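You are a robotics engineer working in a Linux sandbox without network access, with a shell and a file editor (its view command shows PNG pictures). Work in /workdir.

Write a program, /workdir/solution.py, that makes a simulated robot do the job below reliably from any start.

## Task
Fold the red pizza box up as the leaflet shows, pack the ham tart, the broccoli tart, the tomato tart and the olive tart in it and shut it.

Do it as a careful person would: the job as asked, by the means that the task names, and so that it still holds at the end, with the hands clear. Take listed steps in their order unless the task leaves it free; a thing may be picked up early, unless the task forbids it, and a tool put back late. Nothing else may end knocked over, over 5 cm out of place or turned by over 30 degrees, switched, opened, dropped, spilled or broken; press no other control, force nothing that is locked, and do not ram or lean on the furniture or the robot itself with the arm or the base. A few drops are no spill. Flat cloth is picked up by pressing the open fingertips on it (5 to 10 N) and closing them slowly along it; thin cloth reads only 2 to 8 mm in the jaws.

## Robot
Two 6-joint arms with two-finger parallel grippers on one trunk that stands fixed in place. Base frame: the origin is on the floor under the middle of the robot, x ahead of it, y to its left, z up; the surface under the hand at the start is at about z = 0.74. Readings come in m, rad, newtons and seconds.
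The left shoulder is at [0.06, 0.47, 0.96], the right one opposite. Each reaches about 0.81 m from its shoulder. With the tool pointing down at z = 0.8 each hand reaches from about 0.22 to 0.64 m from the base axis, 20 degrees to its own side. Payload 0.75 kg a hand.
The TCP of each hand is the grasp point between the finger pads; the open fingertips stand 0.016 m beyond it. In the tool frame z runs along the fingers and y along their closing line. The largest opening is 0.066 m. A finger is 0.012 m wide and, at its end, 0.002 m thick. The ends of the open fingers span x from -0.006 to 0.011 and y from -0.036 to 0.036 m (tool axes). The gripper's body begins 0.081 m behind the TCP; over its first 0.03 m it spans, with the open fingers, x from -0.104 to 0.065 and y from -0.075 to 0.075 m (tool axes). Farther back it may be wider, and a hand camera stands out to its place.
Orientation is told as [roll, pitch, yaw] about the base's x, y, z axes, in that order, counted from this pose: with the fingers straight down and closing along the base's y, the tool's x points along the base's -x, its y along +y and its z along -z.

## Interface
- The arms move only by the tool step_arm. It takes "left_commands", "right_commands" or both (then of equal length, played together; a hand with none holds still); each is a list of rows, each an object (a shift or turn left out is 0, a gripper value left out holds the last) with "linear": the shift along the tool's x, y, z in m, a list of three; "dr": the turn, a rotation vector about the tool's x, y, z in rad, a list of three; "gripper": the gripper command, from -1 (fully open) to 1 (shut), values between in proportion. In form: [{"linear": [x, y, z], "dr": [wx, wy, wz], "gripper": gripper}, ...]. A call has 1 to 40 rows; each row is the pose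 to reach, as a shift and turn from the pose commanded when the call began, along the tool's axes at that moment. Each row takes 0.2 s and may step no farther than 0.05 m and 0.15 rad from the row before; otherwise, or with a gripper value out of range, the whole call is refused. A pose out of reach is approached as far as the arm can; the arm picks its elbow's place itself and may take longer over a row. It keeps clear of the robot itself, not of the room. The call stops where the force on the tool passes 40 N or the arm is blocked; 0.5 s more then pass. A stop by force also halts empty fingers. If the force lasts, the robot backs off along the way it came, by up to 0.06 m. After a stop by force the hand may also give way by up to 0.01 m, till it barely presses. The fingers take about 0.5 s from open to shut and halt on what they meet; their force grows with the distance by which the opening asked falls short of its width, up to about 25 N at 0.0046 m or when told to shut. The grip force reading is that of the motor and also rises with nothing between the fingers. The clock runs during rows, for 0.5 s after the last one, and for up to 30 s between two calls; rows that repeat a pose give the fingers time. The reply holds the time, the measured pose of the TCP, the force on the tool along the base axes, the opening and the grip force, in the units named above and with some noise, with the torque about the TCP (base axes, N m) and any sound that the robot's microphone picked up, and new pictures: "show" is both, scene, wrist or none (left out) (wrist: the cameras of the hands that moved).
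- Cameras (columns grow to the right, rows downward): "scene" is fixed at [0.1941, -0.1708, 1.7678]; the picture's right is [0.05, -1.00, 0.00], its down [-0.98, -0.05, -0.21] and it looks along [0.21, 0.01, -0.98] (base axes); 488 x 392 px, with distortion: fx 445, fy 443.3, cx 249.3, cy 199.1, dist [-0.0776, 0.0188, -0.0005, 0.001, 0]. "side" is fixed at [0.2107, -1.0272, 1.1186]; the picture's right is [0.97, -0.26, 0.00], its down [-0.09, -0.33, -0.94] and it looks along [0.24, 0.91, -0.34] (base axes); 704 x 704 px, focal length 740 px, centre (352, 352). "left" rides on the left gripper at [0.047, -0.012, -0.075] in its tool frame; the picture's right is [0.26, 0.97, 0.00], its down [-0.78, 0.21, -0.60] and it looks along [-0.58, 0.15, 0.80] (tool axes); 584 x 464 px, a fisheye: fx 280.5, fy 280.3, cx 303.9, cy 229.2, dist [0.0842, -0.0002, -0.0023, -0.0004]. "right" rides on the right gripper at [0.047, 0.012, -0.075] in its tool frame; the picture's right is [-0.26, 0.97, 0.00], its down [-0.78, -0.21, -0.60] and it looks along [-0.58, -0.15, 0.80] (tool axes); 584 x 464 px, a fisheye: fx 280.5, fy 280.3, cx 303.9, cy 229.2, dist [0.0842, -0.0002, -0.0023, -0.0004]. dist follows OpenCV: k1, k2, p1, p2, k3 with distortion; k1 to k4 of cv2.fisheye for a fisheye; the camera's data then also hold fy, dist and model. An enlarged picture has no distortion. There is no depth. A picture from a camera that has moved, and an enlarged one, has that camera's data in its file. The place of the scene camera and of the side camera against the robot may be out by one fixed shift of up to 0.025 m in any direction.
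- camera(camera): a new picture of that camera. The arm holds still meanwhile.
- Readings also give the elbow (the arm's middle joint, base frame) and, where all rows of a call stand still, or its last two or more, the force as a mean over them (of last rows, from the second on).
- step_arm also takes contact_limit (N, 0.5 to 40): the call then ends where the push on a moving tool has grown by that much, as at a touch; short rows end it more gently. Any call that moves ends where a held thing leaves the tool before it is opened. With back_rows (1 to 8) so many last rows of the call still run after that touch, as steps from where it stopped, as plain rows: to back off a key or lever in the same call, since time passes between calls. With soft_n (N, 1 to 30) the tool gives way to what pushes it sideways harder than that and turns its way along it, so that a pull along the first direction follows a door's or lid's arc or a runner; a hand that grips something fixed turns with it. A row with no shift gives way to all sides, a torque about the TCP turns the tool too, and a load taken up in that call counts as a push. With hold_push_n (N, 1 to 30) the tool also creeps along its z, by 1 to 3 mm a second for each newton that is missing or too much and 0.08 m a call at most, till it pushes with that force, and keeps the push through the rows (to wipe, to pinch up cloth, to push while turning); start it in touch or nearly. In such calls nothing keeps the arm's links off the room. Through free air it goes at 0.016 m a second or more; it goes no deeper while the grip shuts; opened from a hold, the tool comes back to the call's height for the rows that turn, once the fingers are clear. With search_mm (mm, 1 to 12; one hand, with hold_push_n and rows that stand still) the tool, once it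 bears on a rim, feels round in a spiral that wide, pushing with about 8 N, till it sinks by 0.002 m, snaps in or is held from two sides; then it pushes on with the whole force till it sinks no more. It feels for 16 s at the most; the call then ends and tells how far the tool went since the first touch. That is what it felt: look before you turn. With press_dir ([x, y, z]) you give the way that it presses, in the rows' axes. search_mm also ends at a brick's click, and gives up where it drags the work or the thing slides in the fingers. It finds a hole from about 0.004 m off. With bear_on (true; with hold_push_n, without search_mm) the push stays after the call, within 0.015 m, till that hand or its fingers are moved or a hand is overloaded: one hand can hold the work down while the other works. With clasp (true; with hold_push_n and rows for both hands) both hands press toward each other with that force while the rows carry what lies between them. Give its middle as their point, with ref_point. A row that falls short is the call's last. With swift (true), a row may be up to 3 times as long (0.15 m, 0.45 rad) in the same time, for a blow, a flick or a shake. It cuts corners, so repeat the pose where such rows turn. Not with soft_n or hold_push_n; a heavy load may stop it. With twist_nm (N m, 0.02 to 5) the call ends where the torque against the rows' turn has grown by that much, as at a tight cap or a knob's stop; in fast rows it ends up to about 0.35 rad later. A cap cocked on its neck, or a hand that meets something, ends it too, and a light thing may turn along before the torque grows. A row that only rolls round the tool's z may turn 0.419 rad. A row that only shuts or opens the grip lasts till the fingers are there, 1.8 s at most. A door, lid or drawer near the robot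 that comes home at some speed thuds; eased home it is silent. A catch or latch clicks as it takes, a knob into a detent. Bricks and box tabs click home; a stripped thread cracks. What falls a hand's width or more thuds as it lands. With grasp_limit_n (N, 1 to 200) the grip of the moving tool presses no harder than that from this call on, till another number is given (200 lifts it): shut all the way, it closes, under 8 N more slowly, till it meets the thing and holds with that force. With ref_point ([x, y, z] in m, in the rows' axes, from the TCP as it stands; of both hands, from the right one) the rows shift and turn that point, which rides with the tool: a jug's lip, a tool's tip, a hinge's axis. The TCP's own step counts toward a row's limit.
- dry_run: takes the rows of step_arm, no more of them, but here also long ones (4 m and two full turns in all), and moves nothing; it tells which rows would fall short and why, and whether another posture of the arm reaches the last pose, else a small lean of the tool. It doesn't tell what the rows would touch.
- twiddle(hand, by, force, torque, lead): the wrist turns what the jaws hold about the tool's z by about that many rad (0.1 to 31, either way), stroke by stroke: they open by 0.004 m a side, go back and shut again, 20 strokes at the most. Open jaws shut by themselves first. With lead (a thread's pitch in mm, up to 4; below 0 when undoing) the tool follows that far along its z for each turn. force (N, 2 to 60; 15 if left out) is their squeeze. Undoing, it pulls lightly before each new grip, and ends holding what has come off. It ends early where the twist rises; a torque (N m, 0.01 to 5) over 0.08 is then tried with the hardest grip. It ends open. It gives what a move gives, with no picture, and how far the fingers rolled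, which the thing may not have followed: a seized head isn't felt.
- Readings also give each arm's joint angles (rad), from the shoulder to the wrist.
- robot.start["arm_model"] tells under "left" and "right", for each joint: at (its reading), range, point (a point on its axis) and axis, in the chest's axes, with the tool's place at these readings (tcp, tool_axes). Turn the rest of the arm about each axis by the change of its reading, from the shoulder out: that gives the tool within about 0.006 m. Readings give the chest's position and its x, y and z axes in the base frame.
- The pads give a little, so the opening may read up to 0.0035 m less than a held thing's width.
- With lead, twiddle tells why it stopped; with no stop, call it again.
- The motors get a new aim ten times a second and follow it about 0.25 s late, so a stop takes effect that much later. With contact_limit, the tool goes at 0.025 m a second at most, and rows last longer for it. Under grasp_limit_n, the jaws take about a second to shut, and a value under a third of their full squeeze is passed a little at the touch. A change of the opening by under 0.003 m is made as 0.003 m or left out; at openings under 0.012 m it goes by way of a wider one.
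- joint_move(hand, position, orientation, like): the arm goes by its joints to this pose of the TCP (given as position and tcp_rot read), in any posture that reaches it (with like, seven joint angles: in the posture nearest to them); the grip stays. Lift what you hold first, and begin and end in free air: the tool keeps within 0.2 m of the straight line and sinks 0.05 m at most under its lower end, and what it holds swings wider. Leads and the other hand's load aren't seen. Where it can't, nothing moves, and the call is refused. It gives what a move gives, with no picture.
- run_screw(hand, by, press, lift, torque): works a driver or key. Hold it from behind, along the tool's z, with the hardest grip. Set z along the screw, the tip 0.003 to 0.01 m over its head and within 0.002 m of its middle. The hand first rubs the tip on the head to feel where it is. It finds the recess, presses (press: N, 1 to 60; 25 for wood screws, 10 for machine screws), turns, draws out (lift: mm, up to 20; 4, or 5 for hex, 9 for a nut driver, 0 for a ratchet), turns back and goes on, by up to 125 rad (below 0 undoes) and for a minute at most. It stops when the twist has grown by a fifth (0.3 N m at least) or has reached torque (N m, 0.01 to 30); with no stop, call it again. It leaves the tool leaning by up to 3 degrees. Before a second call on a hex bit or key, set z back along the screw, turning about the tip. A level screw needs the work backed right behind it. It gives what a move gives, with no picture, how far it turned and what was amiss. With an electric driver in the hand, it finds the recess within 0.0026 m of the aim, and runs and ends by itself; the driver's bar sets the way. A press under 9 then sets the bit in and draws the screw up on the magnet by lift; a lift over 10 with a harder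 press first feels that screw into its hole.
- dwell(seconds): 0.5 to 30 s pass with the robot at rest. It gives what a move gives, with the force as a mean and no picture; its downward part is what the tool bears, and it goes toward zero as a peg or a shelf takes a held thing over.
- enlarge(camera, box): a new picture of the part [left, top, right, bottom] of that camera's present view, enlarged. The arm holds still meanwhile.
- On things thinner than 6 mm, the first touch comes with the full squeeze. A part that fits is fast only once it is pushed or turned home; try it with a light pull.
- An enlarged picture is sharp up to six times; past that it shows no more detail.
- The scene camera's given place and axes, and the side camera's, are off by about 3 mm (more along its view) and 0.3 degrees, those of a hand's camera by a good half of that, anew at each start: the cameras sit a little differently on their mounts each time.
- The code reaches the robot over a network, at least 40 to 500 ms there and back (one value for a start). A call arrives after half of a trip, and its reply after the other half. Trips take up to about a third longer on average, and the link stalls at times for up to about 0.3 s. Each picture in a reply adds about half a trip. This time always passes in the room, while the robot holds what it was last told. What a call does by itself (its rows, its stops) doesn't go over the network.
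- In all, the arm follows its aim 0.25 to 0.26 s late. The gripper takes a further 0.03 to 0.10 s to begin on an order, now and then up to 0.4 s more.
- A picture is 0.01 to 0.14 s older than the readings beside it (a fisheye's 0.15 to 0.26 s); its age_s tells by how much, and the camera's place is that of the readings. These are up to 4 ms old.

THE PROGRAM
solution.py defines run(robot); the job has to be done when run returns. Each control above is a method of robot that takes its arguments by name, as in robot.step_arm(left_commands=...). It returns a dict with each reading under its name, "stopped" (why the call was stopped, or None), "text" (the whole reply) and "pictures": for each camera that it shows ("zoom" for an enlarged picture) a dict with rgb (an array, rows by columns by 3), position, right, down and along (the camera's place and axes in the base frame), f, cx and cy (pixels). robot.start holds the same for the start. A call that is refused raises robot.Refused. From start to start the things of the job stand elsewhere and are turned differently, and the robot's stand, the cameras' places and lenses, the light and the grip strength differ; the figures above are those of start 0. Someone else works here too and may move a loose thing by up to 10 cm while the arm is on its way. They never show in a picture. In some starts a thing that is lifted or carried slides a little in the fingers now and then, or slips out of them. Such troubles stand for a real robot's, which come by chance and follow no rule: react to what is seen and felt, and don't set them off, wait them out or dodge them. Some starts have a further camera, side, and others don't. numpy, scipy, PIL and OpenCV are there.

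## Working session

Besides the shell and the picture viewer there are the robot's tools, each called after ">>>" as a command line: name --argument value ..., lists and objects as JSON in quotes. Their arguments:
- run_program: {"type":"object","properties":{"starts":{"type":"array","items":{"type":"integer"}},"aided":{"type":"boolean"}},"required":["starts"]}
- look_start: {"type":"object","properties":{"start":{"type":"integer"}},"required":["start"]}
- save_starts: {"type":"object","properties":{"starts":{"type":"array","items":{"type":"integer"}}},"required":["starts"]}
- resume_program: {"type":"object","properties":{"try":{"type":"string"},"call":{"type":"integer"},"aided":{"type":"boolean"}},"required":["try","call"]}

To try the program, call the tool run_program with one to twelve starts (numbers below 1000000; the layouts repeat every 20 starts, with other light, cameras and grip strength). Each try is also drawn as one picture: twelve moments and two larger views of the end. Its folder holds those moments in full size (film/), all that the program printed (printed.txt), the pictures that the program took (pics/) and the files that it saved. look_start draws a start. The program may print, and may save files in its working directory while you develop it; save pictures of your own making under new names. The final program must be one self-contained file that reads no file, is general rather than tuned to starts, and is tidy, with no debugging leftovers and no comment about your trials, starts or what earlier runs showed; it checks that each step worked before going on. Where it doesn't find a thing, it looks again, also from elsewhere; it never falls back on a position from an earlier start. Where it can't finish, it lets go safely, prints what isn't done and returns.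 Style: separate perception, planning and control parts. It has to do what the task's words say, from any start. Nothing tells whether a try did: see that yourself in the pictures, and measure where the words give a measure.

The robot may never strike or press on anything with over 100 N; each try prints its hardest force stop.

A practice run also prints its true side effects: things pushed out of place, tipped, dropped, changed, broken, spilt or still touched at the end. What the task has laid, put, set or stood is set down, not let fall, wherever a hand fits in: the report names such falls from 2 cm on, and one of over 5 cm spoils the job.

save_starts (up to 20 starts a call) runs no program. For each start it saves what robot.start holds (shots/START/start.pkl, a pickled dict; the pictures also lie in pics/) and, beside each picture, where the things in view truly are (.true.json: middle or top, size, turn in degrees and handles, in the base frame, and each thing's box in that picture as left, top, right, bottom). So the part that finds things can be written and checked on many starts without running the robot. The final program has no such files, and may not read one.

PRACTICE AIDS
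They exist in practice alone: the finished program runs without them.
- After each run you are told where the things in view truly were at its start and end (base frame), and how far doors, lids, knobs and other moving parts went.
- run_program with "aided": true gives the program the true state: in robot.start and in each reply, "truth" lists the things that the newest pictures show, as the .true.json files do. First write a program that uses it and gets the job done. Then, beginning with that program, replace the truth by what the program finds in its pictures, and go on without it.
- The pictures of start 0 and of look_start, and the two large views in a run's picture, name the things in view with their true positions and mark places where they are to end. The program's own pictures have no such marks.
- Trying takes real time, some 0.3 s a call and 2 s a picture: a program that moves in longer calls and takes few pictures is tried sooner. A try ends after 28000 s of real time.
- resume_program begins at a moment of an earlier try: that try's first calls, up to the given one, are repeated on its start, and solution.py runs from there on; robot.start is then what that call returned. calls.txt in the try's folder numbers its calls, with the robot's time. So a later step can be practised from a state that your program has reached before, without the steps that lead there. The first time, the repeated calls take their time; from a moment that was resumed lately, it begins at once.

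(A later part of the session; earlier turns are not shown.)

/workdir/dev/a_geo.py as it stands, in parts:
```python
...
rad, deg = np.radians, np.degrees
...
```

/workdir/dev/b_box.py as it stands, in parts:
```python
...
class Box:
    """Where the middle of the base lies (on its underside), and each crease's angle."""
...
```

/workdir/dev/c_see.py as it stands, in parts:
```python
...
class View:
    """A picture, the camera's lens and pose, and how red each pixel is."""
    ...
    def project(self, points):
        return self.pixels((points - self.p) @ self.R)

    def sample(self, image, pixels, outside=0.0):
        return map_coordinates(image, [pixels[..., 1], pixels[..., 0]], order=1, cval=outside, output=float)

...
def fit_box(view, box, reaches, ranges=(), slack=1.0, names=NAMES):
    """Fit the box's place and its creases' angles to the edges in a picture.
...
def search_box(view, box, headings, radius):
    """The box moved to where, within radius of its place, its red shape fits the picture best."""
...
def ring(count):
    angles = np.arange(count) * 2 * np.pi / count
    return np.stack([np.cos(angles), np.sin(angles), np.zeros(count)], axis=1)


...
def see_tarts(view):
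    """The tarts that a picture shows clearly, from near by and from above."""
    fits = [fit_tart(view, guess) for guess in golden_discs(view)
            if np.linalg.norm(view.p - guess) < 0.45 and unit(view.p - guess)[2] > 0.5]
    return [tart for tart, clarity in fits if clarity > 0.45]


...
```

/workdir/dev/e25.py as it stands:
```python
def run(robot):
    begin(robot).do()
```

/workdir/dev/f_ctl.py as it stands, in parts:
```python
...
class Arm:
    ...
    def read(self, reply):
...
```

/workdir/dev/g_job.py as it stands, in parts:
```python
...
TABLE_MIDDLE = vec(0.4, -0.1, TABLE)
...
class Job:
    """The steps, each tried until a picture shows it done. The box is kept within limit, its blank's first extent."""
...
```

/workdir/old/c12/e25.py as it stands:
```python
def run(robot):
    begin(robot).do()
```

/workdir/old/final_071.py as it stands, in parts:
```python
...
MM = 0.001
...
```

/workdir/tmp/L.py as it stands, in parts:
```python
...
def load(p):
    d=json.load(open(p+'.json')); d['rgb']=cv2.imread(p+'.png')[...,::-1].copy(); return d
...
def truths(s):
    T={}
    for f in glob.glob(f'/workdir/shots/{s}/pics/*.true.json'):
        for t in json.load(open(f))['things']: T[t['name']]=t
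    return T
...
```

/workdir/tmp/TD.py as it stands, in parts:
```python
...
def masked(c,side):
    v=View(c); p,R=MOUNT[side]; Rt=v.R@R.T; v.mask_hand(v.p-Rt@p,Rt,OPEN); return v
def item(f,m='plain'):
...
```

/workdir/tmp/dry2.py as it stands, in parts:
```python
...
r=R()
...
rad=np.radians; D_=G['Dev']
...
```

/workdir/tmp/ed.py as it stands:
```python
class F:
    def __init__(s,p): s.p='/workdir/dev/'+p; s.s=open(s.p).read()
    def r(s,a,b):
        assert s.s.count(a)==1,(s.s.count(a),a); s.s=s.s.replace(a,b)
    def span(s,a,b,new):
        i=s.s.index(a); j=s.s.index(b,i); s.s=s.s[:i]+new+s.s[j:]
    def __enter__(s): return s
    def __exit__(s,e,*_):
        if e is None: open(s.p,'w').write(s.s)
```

>>> save_starts --starts '[1060,1061,1062,1063,1064,1065,1066,1067,1068,1069,1070,1071,1072,1073,1074,1075,1076,1077,45,105]'

```text
shots/1060: start.pkl, pics/000_scene.true.json, pics/000_right.true.json, pics/000_left.true.json, pics/000_side.true.json
shots/1061: start.pkl, pics/000_scene.true.json, pics/000_right.true.json, pics/000_left.true.json, pics/000_side.true.json
shots/1062: start.pkl, pics/000_scene.true.json, pics/000_right.true.json, pics/000_left.true.json, pics/000_side.true.json
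shots/1063: start.pkl, pics/000_scene.true.json, pics/000_right.true.json, pics/000_left.true.json, pics/000_side.true.json
shots/1064: start.pkl, pics/000_scene.true.json, pics/000_right.true.json, pics/000_left.true.json, pics/000_side.true.json
shots/1065: start.pkl, pics/000_scene.true.json, pics/000_right.true.json, pics/000_left.true.json, pics/000_side.true.json
shots/1066: start.pkl, pics/000_scene.true.json, pics/000_right.true.json, pics/000_left.true.json, pics/000_side.true.json
shots/1067: start.pkl, pics/000_scene.true.json, pics/000_right.true.json, pics/000_left.true.json, pics/000_side.true.json
shots/1068: start.pkl, pics/000_scene.true.json, pics/000_right.true.json, pics/000_left.true.json, pics/000_side.true.json
shots/1069: start.pkl, pics/000_scene.true.json, pics/000_right.true.json, pics/000_left.true.json, pics/000_side.true.json
shots/1070: start.pkl, pics/000_scene.true.json, pics/000_right.true.json, pics/000_left.true.json, pics/000_side.true.json
shots/1071: start.pkl, pics/000_scene.true.json, pics/000_right.true.json, pics/000_left.true.json, pics/000_side.true.json
shots/1072: start.pkl, pics/000_scene.true.json, pics/000_right.true.json, pics/000_left.true.json, pics/000_side.true.json
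shots/1073: start.pkl, pics/000_scene.true.json, pics/000_right.true.json, pics/000_left.true.json, pics/000_side.true.json
shots/1074: start.pkl, pics/000_scene.true.json, pics/000_right.true.json, pics/000_left.true.json, pics/000_side.true.json
shots/1075: start.pkl, pics/000_scene.true.json, pics/000_right.true.json, pics/000_left.true.json, pics/000_side.true.json
shots/1076: start.pkl, pics/000_scene.true.json, pics/000_right.true.json, pics/000_left.true.json, pics/000_side.true.json
shots/1077: start.pkl, pics/000_scene.true.json, pics/000_right.true.json, pics/000_left.true.json, pics/000_side.true.json
shots/45: start.pkl, pics/000_scene.true.json, pics/000_right.true.json, pics/000_left.true.json, pics/000_side.true.json
shots/105: start.pkl, pics/000_scene.true.json, pics/000_right.true.json, pics/000_left.true.json, pics/000_side.true.json
```

```bash
cd /workdir && python3 tmp/t36.py B,plain,1; cat > tmp/t43.py <<'E'
exec(open('/workdir/tmp/TD.py').read())
def one(s):
    v=masked(load(f'/workdir/shots/{s}/pics/000_right'),'right'); red=v.log@np.float32([1,-2,1])
    card=cv2.erode(np.uint8((cv2.GaussianBlur(v.red,(0,0),2)>.3)&(v.clear>0)),np.ones((9,9)))>0; bg=(cv2.dilate(np.uint8(card),np.ones((25,25)))==0)&(v.clear>0)
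    l,T=item(f'/workdir/shots/{s}/pics/000_left.png'); ys=[np.median(l.sample(l.yellow,l.project(t.top+ring(30)*.017))) for t in see_tarts(l)]
    sc=View(load(f'/workdir/shots/{s}/pics/000_scene')); b=fit_box(sc,search_box(sc,Box(TABLE_MIDDLE,0.),rad(np.arange(-180,180,4)),.5),(6,4,3,2)).box; tb=truths(s)['red pizza box']
    return dict(s=s,cardG=np.percentile(v.rgb[...,1][card],95),cardred=np.percentile(red[card],5),bgred=np.percentile(v.red[bg],90),noise=np.std((red-cv2.GaussianBlur(red,(0,0),3))[card]),dark=np.median(v.rgb[...,0][card]),tart=min(ys+[.6]),lbg=np.percentile(l.red[l.clear>0],70),scene=np.linalg.norm(b.p[:2]-tb['centre'][:2])*1000,head=abs((deg(b.heading)-tb['yaw'])%360-180))
if __name__=='__main__':
    with Pool(2) as P: o=P.map(one,sorted(map(int,os.listdir('/workdir/shots'))))
    for k,sg in (('cardG',-1),('cardred',1),('bgred',-1),('lbg',-1),('noise',-1),('dark',1),('tart',1),('scene',-1),('head',-1)):
        q=sorted(o,key=lambda x:sg*x[k]); print(k,'median %.2f:'%q[len(q)//2][k],*[f"{x['s']}={x[k]:.2f}" for x in q[:6]],'|',*[f"{x['s']}={x[k]:.2f}" for x in o if x['s'] in (45,105)])
E
python3 tmp/t43.py; ./mk e25.py; timeout 400 python3 tmp/dry2.py 5 | tail -3
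```

```text
B,plain,1   | close 0 miss 0 wrong 0 | due 200 miss 0 wrong 1 | other 200 miss 117 wrong 2 | false 0
cardG median 101.00: 1029=157.00 1044=148.00 1037=146.00 45=143.00 1027=140.00 4=138.00 | 45=143.00 105=131.00
cardred median 0.66: 1029=0.39 1044=0.41 1037=0.44 1027=0.45 45=0.45 105=0.46 | 45=0.45 105=0.46
bgred median 0.05: 19=0.21 1033=0.14 1024=0.13 1051=0.11 1026=0.11 1028=0.11 | 45=0.03 105=0.05
lbg median 0.03: 1051=0.10 10=0.09 1033=0.08 16=0.08 1024=0.08 1048=0.07 | 45=0.01 105=0.04
noise median 0.03: 1075=0.04 1017=0.04 1077=0.03 1011=0.03 1055=0.03 1052=0.03 | 45=0.02 105=0.02
dark median 208.00: 1075=146.00 2=157.00 1022=157.00 1016=158.00 14=159.00 1055=161.00 | 45=253.00 105=218.00
tart median 0.60: 3=0.31 105=0.32 1043=0.35 1076=0.38 1020=0.42 1046=0.43 | 45=0.48 105=0.32
scene median 13.26: 2=29.44 1002=26.55 1043=25.81 1001=25.41 1027=24.91 1036=24.52 | 45=16.48 105=10.88
head median 0.22: 1056=0.75 1009=0.71 1063=0.69 1075=0.55 1050=0.55 1069=0.54 | 45=0.22 105=0.33
['5'] {'l:let_go': 0.04} (-268, 66) [(-268, 74), (-240, 97), (-240, 97)]
```

```bash
cd /workdir && python3 - <<'E'
exec(open('tmp/ed.py').read())
with F('g_job.py') as f:
    f.r('''        for _ in range(10):
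            found =''','''        for stillness in np.linspace(8, 24, 10) * MM:
            found =''')
    f.r('found.top)[:2]) < 8 * MM:','found.top)[:2]) < stillness:')
E
./mkfinal && ./mk e25.py && timeout 400 python3 tmp/dry2.py 7 | tail -1
```

```text
unused []
2089 lines []
['7'] {'l:let_go': 0.04, 'l:park': 0.05} (-240, 98) [(-240, 117), (-240, 168), (-240, 191)]
```

>>> run_program --starts '[45,105,1029,1044,1037,1075,1043,1033,19]' --aided true

```text
start 45: the program ran to its end; ended at 2366 s after 959 calls; force stops 4, the hardest at 42 N; side effects: none; picture: runs/076_start45/film.png
truly, at the start (base frame, m): red pizza box middle [0.37, -0.272, 0.741], turned 172.0 degrees; ham tart middle [0.397, 0.124, 0.759], turned 90.0 degrees; red pizza box inside top [0.37, -0.273, 0.743], turned 172.0 degrees; broccoli tart middle [0.397, 0.036, 0.759], turned 160.0 degrees; tomato tart middle [0.537, 0.181, 0.756], turned -107.0 degrees; olive tart middle [0.485, 0.036, 0.759], turned -60.0 degrees; serving slate middle [0.441, 0.08, 0.744], turned -90.0 degrees; red pizza box inner wall middle [0.396, -0.096, 0.741], turned to -0.0 degrees (shut 90.0, open 0.0); red pizza box right front ear middle [0.276, -0.139, 0.741], turned to -0.0 degrees (shut 90.0, open 0.0); red pizza box front wall middle [0.388, -0.155, 0.741], turned to -0.0 degrees (shut 90.0, open 0.0); red pizza box wall top middle [0.392, -0.125, 0.741], turned to -0.0 degrees (shut 90.0, open 0.0); red pizza box right side middle [0.258, -0.255, 0.741], turned to 0.0 degrees (shut 90.0, open 0.0); red pizza box left front ear middle [0.499, -0.172, 0.741], turned to -0.0 degrees (shut 90.0, open 0.0); red pizza box left side middle [0.482, -0.288, 0.741], turned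 to 0.0 degrees (shut 90.0, open 0.0); red pizza box right back ear middle [0.241, -0.372, 0.741], turned to 0.0 degrees (shut 90.0, open 0.0); red pizza box back wall middle [0.353, -0.389, 0.741], turned to -0.0 degrees (shut 90.0, open 0.0)
truly, at the end (base frame, m): red pizza box middle [0.388, -0.224, 0.741], turned 179.0 degrees; ham tart middle [0.39, -0.28, 0.754], turned -103.0 degrees; red pizza box inside top [0.388, -0.225, 0.743], turned 179.0 degrees; broccoli tart middle [0.437, -0.235, 0.754], turned -51.0 degrees; tomato tart middle [0.349, -0.238, 0.754], turned 116.0 degrees; olive tart middle [0.392, -0.193, 0.754], turned -46.0 degrees; red pizza box lid middle [0.388, -0.231, 0.791], turned to 94.4 degrees (shut 90.0, open 0.0); red pizza box right back ear middle [0.33, -0.311, 0.768], turned to 89.5 degrees (shut 90.0, open 0.0); red pizza box right lid wing middle [0.306, -0.227, 0.77], turned to 89.0 degrees (shut 90.0, open 0.0); red pizza box back wall middle [0.387, -0.316, 0.768], turned to 87.7 degrees (shut 90.0, open 0.0); red pizza box right side middle [0.302, -0.222, 0.768], turned to 89.7 degrees (shut 90.0, open 0.0); red pizza box left back ear middle [0.444, -0.313, 0.768], turned to 89.5 degrees (shut 90.0, open 0.0); red pizza box wall top middle [0.39, -0.135, 0.795], turned to 78.3 degrees (shut 90.0, open 0.0); red pizza box left lid wing middle [0.47, -0.23, 0.77], turned to 90.7 degrees (shut 90.0, open 0.0); red pizza box right front ear middle [0.333, -0.134, 0.768], turned to 89.6 degrees (shut 90.0, open 0.0); red pizza box left side middle [0.475, -0.225, 0.768], turned to 89.7 degrees (shut 90.0, open 0.0)
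truly, parts that move: red pizza box inner wall turns from 90 (shut) to 0 (open) degrees: -0 at the start, -0 to 155.1 on the way, 100.8 at the end; red pizza box right front ear turns from 90 (shut) to 0 (open) degrees: -0 at the start, -27.9 to 135.4 on the way, 89.6 at the end; red pizza box front wall turns from 90 (shut) to 0 (open) degrees: -0 at the start, -0.1 to 94.7 on the way, 89.6 at the end; red pizza box wall top turns from 90 (shut) to 0 (open) degrees: -0 at the start, -3.5 to 80.4 on the way, 78.3 at the end; red pizza box right side turns from 90 (shut) to 0 (open) degrees: 0 at the start, 0 to 146.7 on the way, 89.7 at the end; red pizza box left front ear turns from 90 (shut) to 0 (open) degrees: -0 at the start, -11.2 to 133.4 on the way, 89.6 at the end; red pizza box left side turns from 90 (shut) to 0 (open) degrees: 0 at the start, 0 to 140 on the way, 89.7 at the end; red pizza box right back ear turns from 90 (shut) to 0 (open) degrees: 0 at the start, -27.9 to 140.1 on the way, 89.5 at the end

start 105: the program ran to its end; ended at 2202 s after 942 calls; force stops 3, the hardest at 58 N; side effects: none; picture: runs/076_start105/film.png
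truly, at the start (base frame, m): red pizza box middle [0.37, -0.272, 0.741], turned 172.0 degrees; ham tart middle [0.397, 0.124, 0.759], turned 90.0 degrees; red pizza box inside top [0.37, -0.273, 0.743], turned 172.0 degrees; broccoli tart middle [0.397, 0.036, 0.759], turned 160.0 degrees; tomato tart middle [0.537, 0.181, 0.756], turned -107.0 degrees; olive tart middle [0.485, 0.036, 0.759], turned -60.0 degrees; serving slate middle [0.441, 0.08, 0.744], turned -90.0 degrees; red pizza box right front ear middle [0.276, -0.139, 0.741], turned to -0.0 degrees (shut 90.0, open 0.0); red pizza box front wall middle [0.388, -0.155, 0.741], turned to -0.0 degrees (shut 90.0, open 0.0); red pizza box wall top middle [0.392, -0.125, 0.741], turned to -0.0 degrees (shut 90.0, open 0.0); red pizza box inner wall middle [0.396, -0.096, 0.741], turned to -0.0 degrees (shut 90.0, open 0.0); red pizza box right side middle [0.258, -0.255, 0.741], turned to 0.0 degrees (shut 90.0, open 0.0); red pizza box left front ear middle [0.499, -0.172, 0.741], turned to -0.0 degrees (shut 90.0, open 0.0); small salt pot middle [0.48, 0.41, 0.766], turned 90.0 degrees; red pizza box left side middle [0.482, -0.288, 0.741], turned to 0.0 degrees (shut 90.0, open 0.0); red pizza box right back ear middle [0.241, -0.372, 0.741], turned to 0.0 degrees (shut 90.0, open 0.0)
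truly, at the end (base frame, m): red pizza box middle [0.389, -0.22, 0.741], turned 179.0 degrees; ham tart middle [0.388, -0.278, 0.754], turned -60.0 degrees; red pizza box inside top [0.389, -0.222, 0.743], turned 179.0 degrees; broccoli tart middle [0.435, -0.233, 0.754], turned 104.0 degrees; tomato tart middle [0.347, -0.233, 0.754], turned 175.0 degrees; olive tart middle [0.391, -0.189, 0.754], turned -45.0 degrees; red pizza box lid middle [0.389, -0.227, 0.791], turned to 94.4 degrees (shut 90.0, open 0.0); red pizza box right back ear middle [0.33, -0.308, 0.768], turned to 89.6 degrees (shut 90.0, open 0.0); red pizza box right lid wing middle [0.306, -0.223, 0.77], turned to 88.1 degrees (shut 90.0, open 0.0); red pizza box back wall middle [0.387, -0.313, 0.768], turned to 87.8 degrees (shut 90.0, open 0.0); red pizza box right side middle [0.302, -0.219, 0.768], turned to 89.7 degrees (shut 90.0, open 0.0); red pizza box left back ear middle [0.445, -0.309, 0.768], turned to 89.6 degrees (shut 90.0, open 0.0); red pizza box wall top middle [0.39, -0.132, 0.795], turned to 79.6 degrees (shut 90.0, open 0.0); red pizza box left lid wing middle [0.469, -0.226, 0.77], turned to 94.5 degrees (shut 90.0, open 0.0); red pizza box right front ear middle [0.333, -0.131, 0.768], turned to 89.6 degrees (shut 90.0, open 0.0); red pizza box left side middle [0.475, -0.221, 0.768], turned to 89.7 degrees (shut 90.0, open 0.0)
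truly, parts that move: red pizza box right front ear turns from 90 (shut) to 0 (open) degrees: -0 at the start, -27.9 to 140.4 on the way, 89.6 at the end; red pizza box front wall turns from 90 (shut) to 0 (open) degrees: -0 at the start, -0.1 to 90.5 on the way, 89.6 at the end; red pizza box wall top turns from 90 (shut) to 0 (open) degrees: -0 at the start, -0.9 to 81.4 on the way, 79.6 at the end; red pizza box inner wall turns from 90 (shut) to 0 (open) degrees: -0 at the start, -0 to 155.2 on the way, 99.5 at the end; red pizza box right side turns from 90 (shut) to 0 (open) degrees: 0 at the start, 0 to 146.6 on the way, 89.7 at the end; red pizza box left front ear turns from 90 (shut) to 0 (open) degrees: -0 at the start, -27.9 to 140.2 on the way, 89.6 at the end; red pizza box left side turns from 90 (shut) to 0 (open) degrees: 0 at the start, 0 to 148.2 on the way, 89.7 at the end; red pizza box right back ear turns from 90 (shut) to 0 (open) degrees: 0 at the start, -27.9 to 139.2 on the way, 89.6 at the end

start 1029: the program ran to its end; ended at 1992 s after 885 calls; force stops 0; side effects: none; picture: runs/076_start1029/film.png
truly, at the start (base frame, m): red pizza box middle [0.339, -0.308, 0.741], turned 175.0 degrees; ham tart middle [0.313, 0.109, 0.757], turned 82.0 degrees; red pizza box inside top [0.339, -0.309, 0.743], turned 175.0 degrees; broccoli tart middle [0.365, 0.007, 0.759], turned 158.0 degrees; tomato tart middle [0.402, 0.107, 0.759], turned 16.0 degrees; olive tart middle [0.51, -0.046, 0.756], turned 122.0 degrees; red pizza box front wall middle [0.349, -0.19, 0.741], turned to -0.0 degrees (shut 90.0, open 0.0); red pizza box wall top middle [0.351, -0.16, 0.741], turned to -0.0 degrees (shut 90.0,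 open 0.0); red pizza box inner wall middle [0.353, -0.131, 0.741], turned to -0.0 degrees (shut 90.0, open 0.0); red pizza box right front ear middle [0.236, -0.182, 0.741], turned to -0.0 degrees (shut 90.0, open 0.0); red pizza box right side middle [0.226, -0.299, 0.741], turned to 0.0 degrees (shut 90.0, open 0.0); red pizza box left front ear middle [0.461, -0.2, 0.741], turned to -0.0 degrees (shut 90.0, open 0.0); red pizza box left side middle [0.452, -0.317, 0.741], turned to 0.0 degrees (shut 90.0, open 0.0); red pizza box back wall middle [0.33, -0.426, 0.741], turned to -0.0 degrees (shut 90.0, open 0.0); serving slate middle [0.41, 0.05, 0.744], turned -92.0 degrees; red pizza box right back ear middle [0.217, -0.416, 0.741], turned to 0.0 degrees (shut 90.0, open 0.0)
truly, at the end (base frame, m): red pizza box middle [0.387, -0.208, 0.741], turned 179.0 degrees; ham tart middle [0.39, -0.265, 0.754], turned 115.0 degrees; red pizza box inside top [0.387, -0.21, 0.743], turned 179.0 degrees; broccoli tart middle [0.435, -0.219, 0.754], turned 159.0 degrees; tomato tart middle [0.343, -0.219, 0.754], turned 16.0 degrees; olive tart middle [0.388, -0.175, 0.754], turned 105.0 degrees; red pizza box lid middle [0.387, -0.215, 0.791], turned to 94.4 degrees (shut 90.0, open 0.0); red pizza box right back ear middle [0.329, -0.296, 0.768], turned to 89.5 degrees (shut 90.0, open 0.0); red pizza box right lid wing middle [0.305, -0.212, 0.77], turned to 89.2 degrees (shut 90.0, open 0.0); red pizza box back wall middle [0.386, -0.301, 0.768], turned to 87.7 degrees (shut 90.0, open 0.0); red pizza box right side middle [0.301, -0.207, 0.768], turned to 89.7 degrees (shut 90.0, open 0.0); red pizza box left back ear middle [0.444, -0.297, 0.768], turned to 89.6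 degrees (shut 90.0, open 0.0); red pizza box wall top middle [0.388, -0.12, 0.795], turned to 79.4 degrees (shut 90.0, open 0.0); small salt pot middle [0.43, 0.36, 0.766], turned 90.0 degrees; red pizza box left lid wing middle [0.47, -0.213, 0.77], turned to 89.3 degrees (shut 90.0, open 0.0); red pizza box right front ear middle [0.331, -0.119, 0.768], turned to 89.6 degrees (shut 90.0, open 0.0)
truly, parts that move: red pizza box front wall turns from 90 (shut) to 0 (open) degrees: -0 at the start, -5.7 to 93.1 on the way, 89.6 at the end; red pizza box wall top turns from 90 (shut) to 0 (open) degrees: -0 at the start, -1.6 to 81.3 on the way, 79.4 at the end; red pizza box inner wall turns from 90 (shut) to 0 (open) degrees: -0 at the start, -0.3 to 155.3 on the way, 99.7 at the end; red pizza box right front ear turns from 90 (shut) to 0 (open) degrees: -0 at the start, -41.1 to 136.9 on the way, 89.6 at the end; red pizza box right side turns from 90 (shut) to 0 (open) degrees: 0 at the start, 0 to 149.9 on the way, 89.7 at the end; red pizza box left front ear turns from 90 (shut) to 0 (open) degrees: -0 at the start, -27.8 to 139.6 on the way, 89.6 at the end; red pizza box left side turns from 90 (shut) to 0 (open) degrees: 0 at the start, 0 to 148.1 on the way, 89.7 at the end; red pizza box back wall turns from 90 (shut) to 0 (open) degrees: -0 at the start, -2 to 90.5 on the way, 87.7 at the end

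start 1044: the program ran to its end; ended at 2296 s after 1029 calls; force stops 2, the hardest at 58 N; side effects: none; picture: runs/076_start1044/film.png
truly, at the start (base frame, m): red pizza box middle [0.332, -0.212, 0.741], turned 154.0 degrees; ham tart middle [0.381, 0.224, 0.759], turned 7.0 degrees; red pizza box inside top [0.331, -0.214, 0.743], turned 154.0 degrees; broccoli tart middle [0.323, 0.121, 0.757], turned -37.0 degrees; tomato tart middle [0.471, 0.185, 0.759], turned -134.0 degrees; olive tart middle [0.442, 0.063, 0.759], turned -133.0 degrees; red pizza box front wall middle [0.383, -0.105, 0.741], turned to -0.0 degrees (shut 90.0, open 0.0); red pizza box wall top middle [0.396, -0.078, 0.741], turned to -0.0 degrees (shut 90.0, open 0.0); red pizza box right front ear middle [0.281, -0.057, 0.741], turned to -0.0 degrees (shut 90.0, open 0.0); red pizza box right side middle [0.23, -0.163, 0.741], turned to 0.0 degrees (shut 90.0, open 0.0); red pizza box inner wall middle [0.409, -0.052, 0.741], turned to -0.0 degrees (shut 90.0, open 0.0); serving slate middle [0.425, 0.144, 0.744], turned -94.0 degrees; red pizza box left front ear middle [0.485, -0.155, 0.741], turned to -0.0 degrees (shut 90.0, open 0.0); red pizza box left side middle [0.434, -0.261, 0.741], turned to -0.0 degrees (shut 90.0, open 0.0); red pizza box back wall middle [0.281, -0.319, 0.741], turned to -0.0 degrees (shut 90.0, open 0.0); red pizza box right back ear middle [0.179, -0.269, 0.741], turned to 0.0 degrees (shut 90.0, open 0.0)
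truly, at the end (base frame, m): red pizza box middle [0.385, -0.213, 0.741], turned -179.0 degrees; ham tart middle [0.388, -0.268, 0.754], turned -114.0 degrees; red pizza box inside top [0.385, -0.215, 0.743], turned -179.0 degrees; broccoli tart middle [0.432, -0.225, 0.754], turned -51.0 degrees; tomato tart middle [0.346, -0.225, 0.754], turned 180.0 degrees; olive tart middle [0.386, -0.183, 0.754], turned -164.0 degrees; red pizza box lid middle [0.385, -0.22, 0.791], turned to 94.4 degrees (shut 90.0, open 0.0); red pizza box right back ear middle [0.33, -0.303, 0.768], turned to 89.6 degrees (shut 90.0, open 0.0); red pizza box right lid wing middle [0.303, -0.22, 0.77], turned to 90.0 degrees (shut 90.0, open 0.0); red pizza box back wall middle [0.388, -0.306, 0.768], turned to 87.7 degrees (shut 90.0, open 0.0); red pizza box right side middle [0.299, -0.215, 0.768], turned to 89.7 degrees (shut 90.0, open 0.0); red pizza box wall top middle [0.383, -0.125, 0.795], turned to 78.8 degrees (shut 90.0, open 0.0); red pizza box left back ear middle [0.445, -0.3, 0.768], turned to 89.7 degrees (shut 90.0, open 0.0); red pizza box left lid wing middle [0.467, -0.215, 0.77], turned to 89.4 degrees (shut 90.0, open 0.0); red pizza box right front ear middle [0.326, -0.126, 0.768], turned to 89.6 degrees (shut 90.0, open 0.0); red pizza box inner wall middle [0.383, -0.128, 0.77], turned to 100.3 degrees (shut 90.0, open 0.0)
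truly, parts that move: red pizza box front wall turns from 90 (shut) to 0 (open) degrees: -0 at the start, -0.1 to 92.2 on the way, 89.6 at the end; red pizza box wall top turns from 90 (shut) to 0 (open) degrees: -0 at the start, -3 to 80.6 on the way, 78.8 at the end; red pizza box right front ear turns from 90 (shut) to 0 (open) degrees: -0 at the start, -41.5 to 132.8 on the way, 89.6 at the end; red pizza box right side turns from 90 (shut) to 0 (open) degrees: 0 at the start, 0 to 149.9 on the way, 89.7 at the end; red pizza box inner wall turns from 90 (shut) to 0 (open) degrees: -0 at the start, -0.6 to 155.4 on the way, 100.3 at the end; red pizza box left front ear turns from 90 (shut) to 0 (open) degrees: -0 at the start, -30.1 to 139.8 on the way, 89.6 at the end; red pizza box left side turns from 90 (shut) to 0 (open) degrees: -0 at the start, -0 to 148.7 on the way, 89.7 at the end; red pizza box back wall turns from 90 (shut) to 0 (open) degrees: -0 at the start, -0.4 to 90.5 on the way, 87.7 at the end

start 1037: the program ran to its end; ended at 2041 s after 912 calls; force stops 1, the hardest at 40 N; side effects: none; picture: runs/076_start1037/film.png
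truly, at the start (base frame, m): red pizza box middle [0.443, -0.2, 0.741], turned 166.0 degrees; ham tart middle [0.422, 0.193, 0.757], turned 169.0 degrees; red pizza box inside top [0.443, -0.201, 0.743], turned 166.0 degrees; broccoli tart middle [0.558, 0.105, 0.759], turned -23.0 degrees; tomato tart middle [0.513, 0.207, 0.759], turned -38.0 degrees; olive tart middle [0.613, 0.194, 0.758], turned 38.0 degrees; red pizza box right side middle [0.334, -0.172, 0.741], turned to 0.0 degrees (shut 90.0, open 0.0); red pizza box front wall middle [0.472, -0.085, 0.741], turned to -0.0 degrees (shut 90.0, open 0.0); red pizza box right front ear middle [0.363, -0.058, 0.741], turned to -0.0 degrees (shut 90.0, open 0.0); red pizza box wall top middle [0.48, -0.056, 0.741], turned to -0.0 degrees (shut 90.0, open 0.0); red pizza box inner wall middle [0.487, -0.027, 0.741], turned to -0.0 degrees (shut 90.0, open 0.0); red pizza box left side middle [0.553, -0.227, 0.741], turned to 0.0 degrees (shut 90.0, open 0.0); red pizza box right back ear middle [0.305, -0.286, 0.741], turned to 0.0 degrees (shut 90.0, open 0.0); red pizza box left front ear middle [0.582, -0.113, 0.741], turned to -0.0 degrees (shut 90.0, open 0.0); red pizza box back wall middle [0.415, -0.314, 0.741], turned to -0.0 degrees (shut 90.0, open 0.0); red pizza box left back ear middle [0.524, -0.341, 0.741], turned to 0.0 degrees (shut 90.0, open 0.0)
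truly, at the end (base frame, m): red pizza box middle [0.395, -0.218, 0.741], turned -180.0 degrees; ham tart middle [0.394, -0.273, 0.754], turned -72.0 degrees; red pizza box inside top [0.395, -0.22, 0.743], turned -180.0 degrees; broccoli tart middle [0.439, -0.228, 0.754], turned -68.0 degrees; tomato tart middle [0.35, -0.229, 0.754], turned -98.0 degrees; olive tart middle [0.396, -0.187, 0.754], turned -42.0 degrees; red pizza box lid middle [0.395, -0.225, 0.791], turned to 94.4 degrees (shut 90.0, open 0.0); red pizza box right back ear middle [0.339, -0.307, 0.768], turned to 89.5 degrees (shut 90.0, open 0.0); red pizza box right lid wing middle [0.315, -0.223, 0.77], turned to 94.9 degrees (shut 90.0, open 0.0); red pizza box right side middle [0.309, -0.219, 0.768], turned to 89.7 degrees (shut 90.0, open 0.0); red pizza box back wall middle [0.396, -0.311, 0.768], turned to 87.8 degrees (shut 90.0, open 0.0); red pizza box wall top middle [0.395, -0.13, 0.795], turned to 80.6 degrees (shut 90.0, open 0.0); red pizza box left back ear middle [0.453, -0.306, 0.768], turned to 89.6 degrees (shut 90.0, open 0.0); red pizza box left lid wing middle [0.477, -0.222, 0.77], turned to 90.6 degrees (shut 90.0, open 0.0); red pizza box right front ear middle [0.337, -0.13, 0.768], turned to 89.6 degrees (shut 90.0, open 0.0); red pizza box inner wall middle [0.395, -0.133, 0.769], turned to 98.6 degrees (shut 90.0, open 0.0)
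truly, parts that move: red pizza box right side turns from 90 (shut) to 0 (open) degrees: 0 at the start, 0 to 150.4 on the way, 89.7 at the end; red pizza box front wall turns from 90 (shut) to 0 (open) degrees: -0 at the start, -0.1 to 92.7 on the way, 89.5 at the end; red pizza box right front ear turns from 90 (shut) to 0 (open) degrees: -0 at the start, -43.4 to 135.8 on the way, 89.6 at the end; red pizza box wall top turns from 90 (shut) to 0 (open) degrees: -0 at the start, -0.7 to 82.5 on the way, 80.6 at the end; red pizza box inner wall turns from 90 (shut) to 0 (open) degrees: -0 at the start, -0 to 155.3 on the way, 98.6 at the end; red pizza box left side turns from 90 (shut) to 0 (open) degrees: 0 at the start, 0 to 148.3 on the way, 89.7 at the end; red pizza box right back ear turns from 90 (shut) to 0 (open) degrees: 0 at the start, -43.3 to 140.4 on the way, 89.5 at the end; red pizza box left front ear turns from 90 (shut) to 0 (open) degrees: -0 at the start, -28.1 to 138.7 on the way, 89.6 at the end

start 1075: the program ran to its end; ended at 1945 s after 800 calls; force stops 2, the hardest at 56 N; side effects: none; picture: runs/076_start1075/film.png
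truly, at the start (base frame, m): red pizza box middle [0.367, -0.242, 0.741], turned -168.0 degrees; ham tart middle [0.343, 0.24, 0.758], turned -11.0 degrees; red pizza box inside top [0.367, -0.243, 0.743], turned -168.0 degrees; broccoli tart middle [0.346, 0.074, 0.759], turned 71.0 degrees; tomato tart middle [0.462, 0.191, 0.759], turned 85.0 degrees; olive tart middle [0.439, 0.084, 0.759], turned -69.0 degrees; red pizza box front wall middle [0.342, -0.126, 0.741], turned to -0.0 degrees (shut 90.0, open 0.0); red pizza box wall top middle [0.336, -0.096, 0.741], turned to -0.0 degrees (shut 90.0, open 0.0); red pizza box inner wall middle [0.33, -0.068, 0.741], turned to -0.0 degrees (shut 90.0, open 0.0); serving slate middle [0.402, 0.135, 0.744], turned -99.0 degrees; red pizza box right front ear middle [0.232, -0.15, 0.741], turned to -0.0 degrees (shut 90.0, open 0.0); red pizza box left front ear middle [0.453, -0.103, 0.741], turned to -0.0 degrees (shut 90.0, open 0.0); red pizza box right side middle [0.256, -0.265, 0.741], turned to 0.0 degrees (shut 90.0, open 0.0); red pizza box left side middle [0.477, -0.218, 0.741], turned to 0.0 degrees (shut 90.0, open 0.0); red pizza box back wall middle [0.391, -0.357, 0.741], turned to -0.0 degrees (shut 90.0, open 0.0); red pizza box right back ear middle [0.28, -0.38, 0.741], turned to 0.0 degrees (shut 90.0, open 0.0)
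truly, at the end (base frame, m): red pizza box middle [0.378, -0.212, 0.741], turned -179.0 degrees; ham tart middle [0.381, -0.269, 0.754], turned -129.0 degrees; red pizza box inside top [0.378, -0.213, 0.743], turned -179.0 degrees; broccoli tart middle [0.421, -0.223, 0.754], turned 43.0 degrees; tomato tart middle [0.337, -0.224, 0.754], turned 24.0 degrees; olive tart middle [0.38, -0.18, 0.754], turned -101.0 degrees; red pizza box lid middle [0.378, -0.219, 0.791], turned to 94.5 degrees (shut 90.0, open 0.0); red pizza box right back ear middle [0.322, -0.301, 0.768], turned to 89.5 degrees (shut 90.0, open 0.0); red pizza box back wall middle [0.379, -0.304, 0.768], turned to 87.7 degrees (shut 90.0, open 0.0); red pizza box right lid wing middle [0.296, -0.217, 0.77], turned to 88.2 degrees (shut 90.0, open 0.0); red pizza box right side middle [0.292, -0.213, 0.768], turned to 89.7 degrees (shut 90.0, open 0.0); red pizza box left back ear middle [0.436, -0.299, 0.768], turned to 89.5 degrees (shut 90.0, open 0.0); red pizza box wall top middle [0.377, -0.123, 0.795], turned to 78.9 degrees (shut 90.0, open 0.0); red pizza box left lid wing middle [0.46, -0.215, 0.77], turned to 89.2 degrees (shut 90.0, open 0.0); red pizza box left side middle [0.465, -0.211, 0.768], turned to 89.7 degrees (shut 90.0, open 0.0); red pizza box right front ear middle [0.32, -0.124, 0.768], turned to 89.6 degrees (shut 90.0, open 0.0)
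truly, parts that move: red pizza box front wall turns from 90 (shut) to 0 (open) degrees: -0 at the start, -0.1 to 93.8 on the way, 89.6 at the end; red pizza box wall top turns from 90 (shut) to 0 (open) degrees: -0 at the start, -1.3 to 80.8 on the way, 78.9 at the end; red pizza box inner wall turns from 90 (shut) to 0 (open) degrees: -0 at the start, -0 to 154.9 on the way, 100.2 at the end; red pizza box right front ear turns from 90 (shut) to 0 (open) degrees: -0 at the start, -25.8 to 141.6 on the way, 89.6 at the end; red pizza box left front ear turns from 90 (shut) to 0 (open) degrees: -0 at the start, -31.9 to 138.5 on the way, 89.6 at the end; red pizza box right side turns from 90 (shut) to 0 (open) degrees: 0 at the start, 0 to 145.5 on the way, 89.7 at the end; red pizza box left side turns from 90 (shut) to 0 (open) degrees: 0 at the start, 0 to 149.2 on the way, 89.7 at the end; red pizza box back wall turns from 90 (shut) to 0 (open) degrees: -0 at the start, -1.4 to 90.5 on the way, 87.7 at the end

start 1043: the program ran to its end; ended at 2174 s after 886 calls; force stops 1, the hardest at 40 N; side effects: none; picture: runs/076_start1043/film.png
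truly, at the start (base frame, m): red pizza box middle [0.409, -0.199, 0.741], turned 141.0 degrees; ham tart middle [0.411, 0.237, 0.759], turned 84.0 degrees; red pizza box inside top [0.408, -0.201, 0.743], turned 141.0 degrees; broccoli tart middle [0.388, 0.155, 0.759], turned -6.0 degrees; tomato tart middle [0.499, 0.227, 0.759], turned -136.0 degrees; olive tart middle [0.457, 0.129, 0.759], turned -88.0 degrees; red pizza box right side middle [0.321, -0.129, 0.741], turned to 0.0 degrees (shut 90.0, open 0.0); red pizza box right front ear middle [0.395, -0.037, 0.741], turned to -0.0 degrees (shut 90.0, open 0.0); red pizza box front wall middle [0.483, -0.107, 0.741], turned to -0.0 degrees (shut 90.0, open 0.0); red pizza box right back ear middle [0.247, -0.22, 0.741], turned to 0.0 degrees (shut 90.0, open 0.0); red pizza box wall top middle [0.502, -0.084, 0.741], turned to -0.0 degrees (shut 90.0, open 0.0); red pizza box inner wall middle [0.52, -0.061, 0.741], turned to -0.0 degrees (shut 90.0, open 0.0); red pizza box back wall middle [0.335, -0.292, 0.741], turned to -0.0 degrees (shut 90.0, open 0.0); serving slate middle [0.45, 0.188, 0.744], turned -96.0 degrees; red pizza box left side middle [0.497, -0.27, 0.741], turned to -0.0 degrees (shut 90.0, open 0.0); red pizza box left front ear middle [0.571, -0.179, 0.741], turned to -0.0 degrees (shut 90.0, open 0.0)
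truly, at the end (base frame, m): red pizza box middle [0.397, -0.223, 0.741], turned 179.0 degrees; ham tart middle [0.397, -0.279, 0.754], turned -36.0 degrees; red pizza box inside top [0.397, -0.225, 0.743], turned 179.0 degrees; broccoli tart middle [0.44, -0.234, 0.754], turned 71.0 degrees; tomato tart middle [0.358, -0.234, 0.754], turned -167.0 degrees; olive tart middle [0.397, -0.191, 0.754], turned 150.0 degrees; red pizza box lid middle [0.397, -0.23, 0.791], turned to 94.5 degrees (shut 90.0, open 0.0); red pizza box right back ear middle [0.338, -0.31, 0.768], turned to 89.5 degrees (shut 90.0, open 0.0); red pizza box right lid wing middle [0.314, -0.226, 0.77], turned to 88.1 degrees (shut 90.0, open 0.0); red pizza box back wall middle [0.395, -0.315, 0.768], turned to 87.7 degrees (shut 90.0, open 0.0); red pizza box right side middle [0.31, -0.221, 0.768], turned to 89.7 degrees (shut 90.0, open 0.0); red pizza box left back ear middle [0.453, -0.312, 0.768], turned to 89.5 degrees (shut 90.0, open 0.0); red pizza box wall top middle [0.398, -0.134, 0.795], turned to 79.5 degrees (shut 90.0, open 0.0); red pizza box left lid wing middle [0.479, -0.229, 0.77], turned to 88.1 degrees (shut 90.0, open 0.0); red pizza box right front ear middle [0.341, -0.133, 0.768], turned to 89.6 degrees (shut 90.0, open 0.0); red pizza box left side middle [0.483, -0.224, 0.768], turned to 89.7 degrees (shut 90.0, open 0.0)
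truly, parts that move: red pizza box right side turns from 90 (shut) to 0 (open) degrees: 0 at the start, 0 to 146.9 on the way, 89.7 at the end; red pizza box right front ear turns from 90 (shut) to 0 (open) degrees: -0 at the start, -28 to 137.3 on the way, 89.6 at the end; red pizza box front wall turns from 90 (shut) to 0 (open) degrees: -0 at the start, -6.3 to 93.5 on the way, 89.6 at the end; red pizza box right back ear turns from 90 (shut) to 0 (open) degrees: 0 at the start, -27.9 to 140.1 on the way, 89.5 at the end; red pizza box wall top turns from 90 (shut) to 0 (open) degrees: -0 at the start, -5 to 81.3 on the way, 79.5 at the end; red pizza box inner wall turns from 90 (shut) to 0 (open) degrees: -0 at the start, -0 to 155.4 on the way, 99.6 at the end; red pizza box back wall turns from 90 (shut) to 0 (open) degrees: -0 at the start, -1.7 to 90.5 on the way, 87.7 at the end; red pizza box left side turns from 90 (shut) to 0 (open) degrees: -0 at the start, -0 to 147.3 on the way, 89.7 at the end

start 1033: the program ran to its end; ended at 2105 s after 874 calls; force stops 0; side effects: none; picture: runs/076_start1033/film.png
truly, at the start (base frame, m): red pizza box middle [0.371, -0.349, 0.741], turned -162.0 degrees; ham tart middle [0.396, 0.18, 0.759], turned -138.0 degrees; red pizza box inside top [0.372, -0.35, 0.743], turned -162.0 degrees; broccoli tart middle [0.322, 0.083, 0.758], turned 23.0 degrees; tomato tart middle [0.507, 0.159, 0.759], turned -53.0 degrees; olive tart middle [0.491, 0.022, 0.759], turned 83.0 degrees; serving slate middle [0.43, 0.11, 0.744], turned -109.0 degrees; red pizza box front wall middle [0.335, -0.236, 0.741], turned to -0.0 degrees (shut 90.0, open 0.0); red pizza box wall top middle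 [0.325, -0.208, 0.741], turned to -0.0 degrees (shut 90.0, open 0.0); red pizza box inner wall middle [0.316, -0.18, 0.741], turned to -0.0 degrees (shut 90.0, open 0.0); red pizza box left front ear middle [0.442, -0.202, 0.741], turned to -0.0 degrees (shut 90.0, open 0.0); red pizza box right front ear middle [0.227, -0.272, 0.741], turned to -0.0 degrees (shut 90.0, open 0.0); red pizza box left side middle [0.479, -0.314, 0.741], turned to -0.0 degrees (shut 90.0, open 0.0); red pizza box right side middle [0.264, -0.384, 0.741], turned to -0.0 degrees (shut 90.0, open 0.0); box leaflet middle [0.673, -0.239, 0.873], turned -95.0 degrees; red pizza box back wall middle [0.408, -0.461, 0.741], turned to -0.0 degrees (shut 90.0, open 0.0)
truly, at the end (base frame, m): red pizza box middle [0.392, -0.22, 0.741], turned 180.0 degrees; ham tart middle [0.395, -0.277, 0.754], turned -3.0 degrees; red pizza box inside top [0.392, -0.221, 0.743], turned 180.0 degrees; broccoli tart middle [0.437, -0.237, 0.754], turned 6.0 degrees; tomato tart middle [0.354, -0.232, 0.754], turned -98.0 degrees; olive tart middle [0.396, -0.19, 0.754], turned -37.0 degrees; red pizza box lid middle [0.392, -0.227, 0.791], turned to 94.4 degrees (shut 90.0, open 0.0); red pizza box right back ear middle [0.334, -0.308, 0.768], turned to 89.6 degrees (shut 90.0, open 0.0); red pizza box right lid wing middle [0.31, -0.224, 0.77], turned to 89.0 degrees (shut 90.0, open 0.0); red pizza box back wall middle [0.392, -0.312, 0.768], turned to 87.7 degrees (shut 90.0, open 0.0); red pizza box right side middle [0.306, -0.219, 0.768], turned to 89.7 degrees (shut 90.0, open 0.0); red pizza box left back ear middle [0.449, -0.309, 0.768], turned to 89.6 degrees (shut 90.0, open 0.0); red pizza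 box wall top middle [0.393, -0.131, 0.795], turned to 78.5 degrees (shut 90.0, open 0.0); red pizza box left lid wing middle [0.475, -0.225, 0.77], turned to 88.9 degrees (shut 90.0, open 0.0); red pizza box right front ear middle [0.336, -0.131, 0.768], turned to 89.6 degrees (shut 90.0, open 0.0); red pizza box left side middle [0.479, -0.22, 0.768], turned to 89.7 degrees (shut 90.0, open 0.0)
truly, parts that move: red pizza box front wall turns from 90 (shut) to 0 (open) degrees: -0 at the start, -0.1 to 95.3 on the way, 89.6 at the end; red pizza box wall top turns from 90 (shut) to 0 (open) degrees: -0 at the start, -1.9 to 80.2 on the way, 78.5 at the end; red pizza box inner wall turns from 90 (shut) to 0 (open) degrees: -0 at the start, -0.1 to 155.2 on the way, 100.6 at the end; red pizza box left front ear turns from 90 (shut) to 0 (open) degrees: -0 at the start, -27.9 to 132.5 on the way, 89.6 at the end; red pizza box right front ear turns from 90 (shut) to 0 (open) degrees: -0 at the start, -27.9 to 135.4 on the way, 89.6 at the end; red pizza box left side turns from 90 (shut) to 0 (open) degrees: -0 at the start, -0 to 146.8 on the way, 89.7 at the end; red pizza box right side turns from 90 (shut) to 0 (open) degrees: -0 at the start, -0 to 146.5 on the way, 89.7 at the end; red pizza box back wall turns from 90 (shut) to 0 (open) degrees: -0 at the start, -0.3 to 90.5 on the way, 87.7 at the end

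start 19: the program ran to its end; ended at 2225 s after 923 calls; force stops 1, the hardest at 44 N; side effects: none; picture: runs/076_start19/film.png
truly, at the start (base frame, m): red pizza box middle [0.394, -0.258, 0.741], turned 147.0 degrees; ham tart middle [0.353, 0.146, 0.759], turned -163.0 degrees; red pizza box inside top [0.393, -0.26, 0.743], turned 147.0 degrees; broccoli tart middle [0.398, 0.038, 0.759], turned -125.0 degrees; tomato tart middle [0.505, 0.153, 0.756], turned 105.0 degrees; olive tart middle [0.509, 0.027, 0.757], turned 167.0 degrees; red pizza box right side middle [0.3, -0.196, 0.741], turned to -0.0 degrees (shut 90.0, open 0.0); red pizza box right front ear middle [0.365, -0.098, 0.741], turned to -0.0 degrees (shut 90.0, open 0.0); red pizza box front wall middle [0.459, -0.16, 0.741], turned to -0.0 degrees (shut 90.0, open 0.0); red pizza box wall top middle [0.476, -0.135, 0.741], turned to -0.0 degrees (shut 90.0, open 0.0); red pizza box inner wall middle [0.492, -0.11, 0.741], turned to -0.0 degrees (shut 90.0, open 0.0); red pizza box right back ear middle [0.235, -0.294, 0.741], turned to 0.0 degrees (shut 90.0, open 0.0); red pizza box back wall middle [0.329, -0.357, 0.741], turned to -0.0 degrees (shut 90.0, open 0.0); serving slate middle [0.408, 0.078, 0.744], turned -87.0 degrees; red pizza box left side middle [0.488, -0.321, 0.741], turned to -0.0 degrees (shut 90.0, open 0.0); red pizza box left front ear middle [0.553, -0.223, 0.741], turned to -0.0 degrees (shut 90.0, open 0.0)
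truly, at the end (base frame, m): red pizza box middle [0.387, -0.229, 0.741], turned 180.0 degrees; ham tart middle [0.389, -0.283, 0.754], turned 123.0 degrees; red pizza box inside top [0.387, -0.23, 0.743], turned 180.0 degrees; broccoli tart middle [0.43, -0.243, 0.754], turned -140.0 degrees; tomato tart middle [0.348, -0.242, 0.754], turned 108.0 degrees; olive tart middle [0.389, -0.198, 0.754], turned -76.0 degrees; red pizza box lid middle [0.387, -0.236, 0.791], turned to 94.4 degrees (shut 90.0, open 0.0); red pizza box right back ear middle [0.33, -0.317, 0.768], turned to 89.6 degrees (shut 90.0, open 0.0); red pizza box right lid wing middle [0.305, -0.233, 0.77], turned to 88.9 degrees (shut 90.0, open 0.0); red pizza box back wall middle [0.387, -0.321, 0.768], turned to 87.7 degrees (shut 90.0, open 0.0); red pizza box right side middle [0.301, -0.228, 0.768], turned to 89.7 degrees (shut 90.0, open 0.0); red pizza box wall top middle [0.388, -0.14, 0.795], turned to 83.3 degrees (shut 90.0, open 0.0); red pizza box left back ear middle [0.444, -0.317, 0.768], turned to 89.6 degrees (shut 90.0, open 0.0); red pizza box left lid wing middle [0.469, -0.233, 0.77], turned to 92.0 degrees (shut 90.0, open 0.0); red pizza box right front ear middle [0.33, -0.14, 0.768], turned to 89.6 degrees (shut 90.0, open 0.0); red pizza box inner wall middle [0.388, -0.144, 0.769], turned to 95.9 degrees (shut 90.0, open 0.0)
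truly, parts that move: red pizza box right side turns from 90 (shut) to 0 (open) degrees: -0 at the start, -0 to 148.7 on the way, 89.7 at the end; red pizza box right front ear turns from 90 (shut) to 0 (open) degrees: -0 at the start, -36.2 to 136.8 on the way, 89.6 at the end; red pizza box front wall turns from 90 (shut) to 0 (open) degrees: -0 at the start, -0.1 to 94.7 on the way, 89.5 at the end; red pizza box wall top turns from 90 (shut) to 0 (open) degrees: -0 at the start, -1 to 85.2 on the way, 83.3 at the end; red pizza box inner wall turns from 90 (shut) to 0 (open) degrees: -0 at the start, -0 to 154.8 on the way, 95.9 at the end; red pizza box right back ear turns from 90 (shut) to 0 (open) degrees: 0 at the start, -36.2 to 139 on the way, 89.6 at the end; red pizza box back wall turns from 90 (shut) to 0 (open) degrees: -0 at the start, -0.8 to 90.5 on the way, 87.7 at the end; red pizza box left side turns from 90 (shut) to 0 (open) degrees: -0 at the start, -0 to 148.1 on the way, 89.6 at the end
```

```bash
cd /workdir && cp dev/*.py old/c12/ && cat > tmp/t44.py <<'E'
import glob,re,sys,collections
worst=collections.defaultdict(list)
for f in sorted(g for a in sys.argv[1:] for g in glob.glob(f'/workdir/runs/{a}_*/log.txt')):
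    s=f.split('start')[1].split('/')[0]; t=open(f).read()
    for sec in re.split(r'^== ',t,flags=re.M)[1:]:
        name=sec.split('\n')[0]; sec=sec.split('##')[0]
        worst['ear' if 'ear' in name else name].append((len(re.findall(r'^  stance|^ear ',sec,flags=re.M)),s))
    for k in ('clamp','lifted','rim','take','BLOCKED'): worst[k].append((len(re.findall('^'+k,t,flags=re.M)),s))
    worst['put False'].append((t.count('put False'),s))
    if f.split('/')[3].startswith(sys.argv[1]):
      for l in t.split('\n'):
        if 'saw#' in l:
            bad=[m.group(0) for m in re.finditer(r'(\w+):(-?\d+)!(-?\d+)',l) if abs(int(m[2])-int(m[3]))>14 and m[1] not in ('wt','iw') and not m[1].endswith('e')]
            if bad or float(l.split()[2])<.53: print(s,*l.split()[0:3:2],*bad,end=' | ')
print()
for k,v in worst.items(): print(k,*[f'{n}@{s}' for n,s in sorted(v,reverse=True)[:3]],end=' | ')
E
python3 tmp/t44.py 076 068 070
```

```text
1044 saw#924 0.81 bw:53!37 | 1044 saw#1028 0.62 flap:68!85 | 105 saw#941 0.70 flap:67!85 | 45 saw#958 0.72 flap:64!85 | 
right side 15@45 8@1044 7@24 | left side 8@45 8@1044 7@45 | ear 4@45 3@49 3@45 | inner wall 8@49 8@33 8@27 | front wall 7@38 7@105 6@49 | right wing 10@23 6@30 5@39 | left wing 5@26 4@49 4@38 | flap 6@32 5@40 5@24 | clamp 2@49 2@45 2@30 | lifted 1@49 1@45 1@40 | rim 1@49 1@45 1@40 | take 8@38 8@37 8@34 | BLOCKED 1@45 0@49 0@45 | put False 2@1029 0@49 0@45 | 
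```

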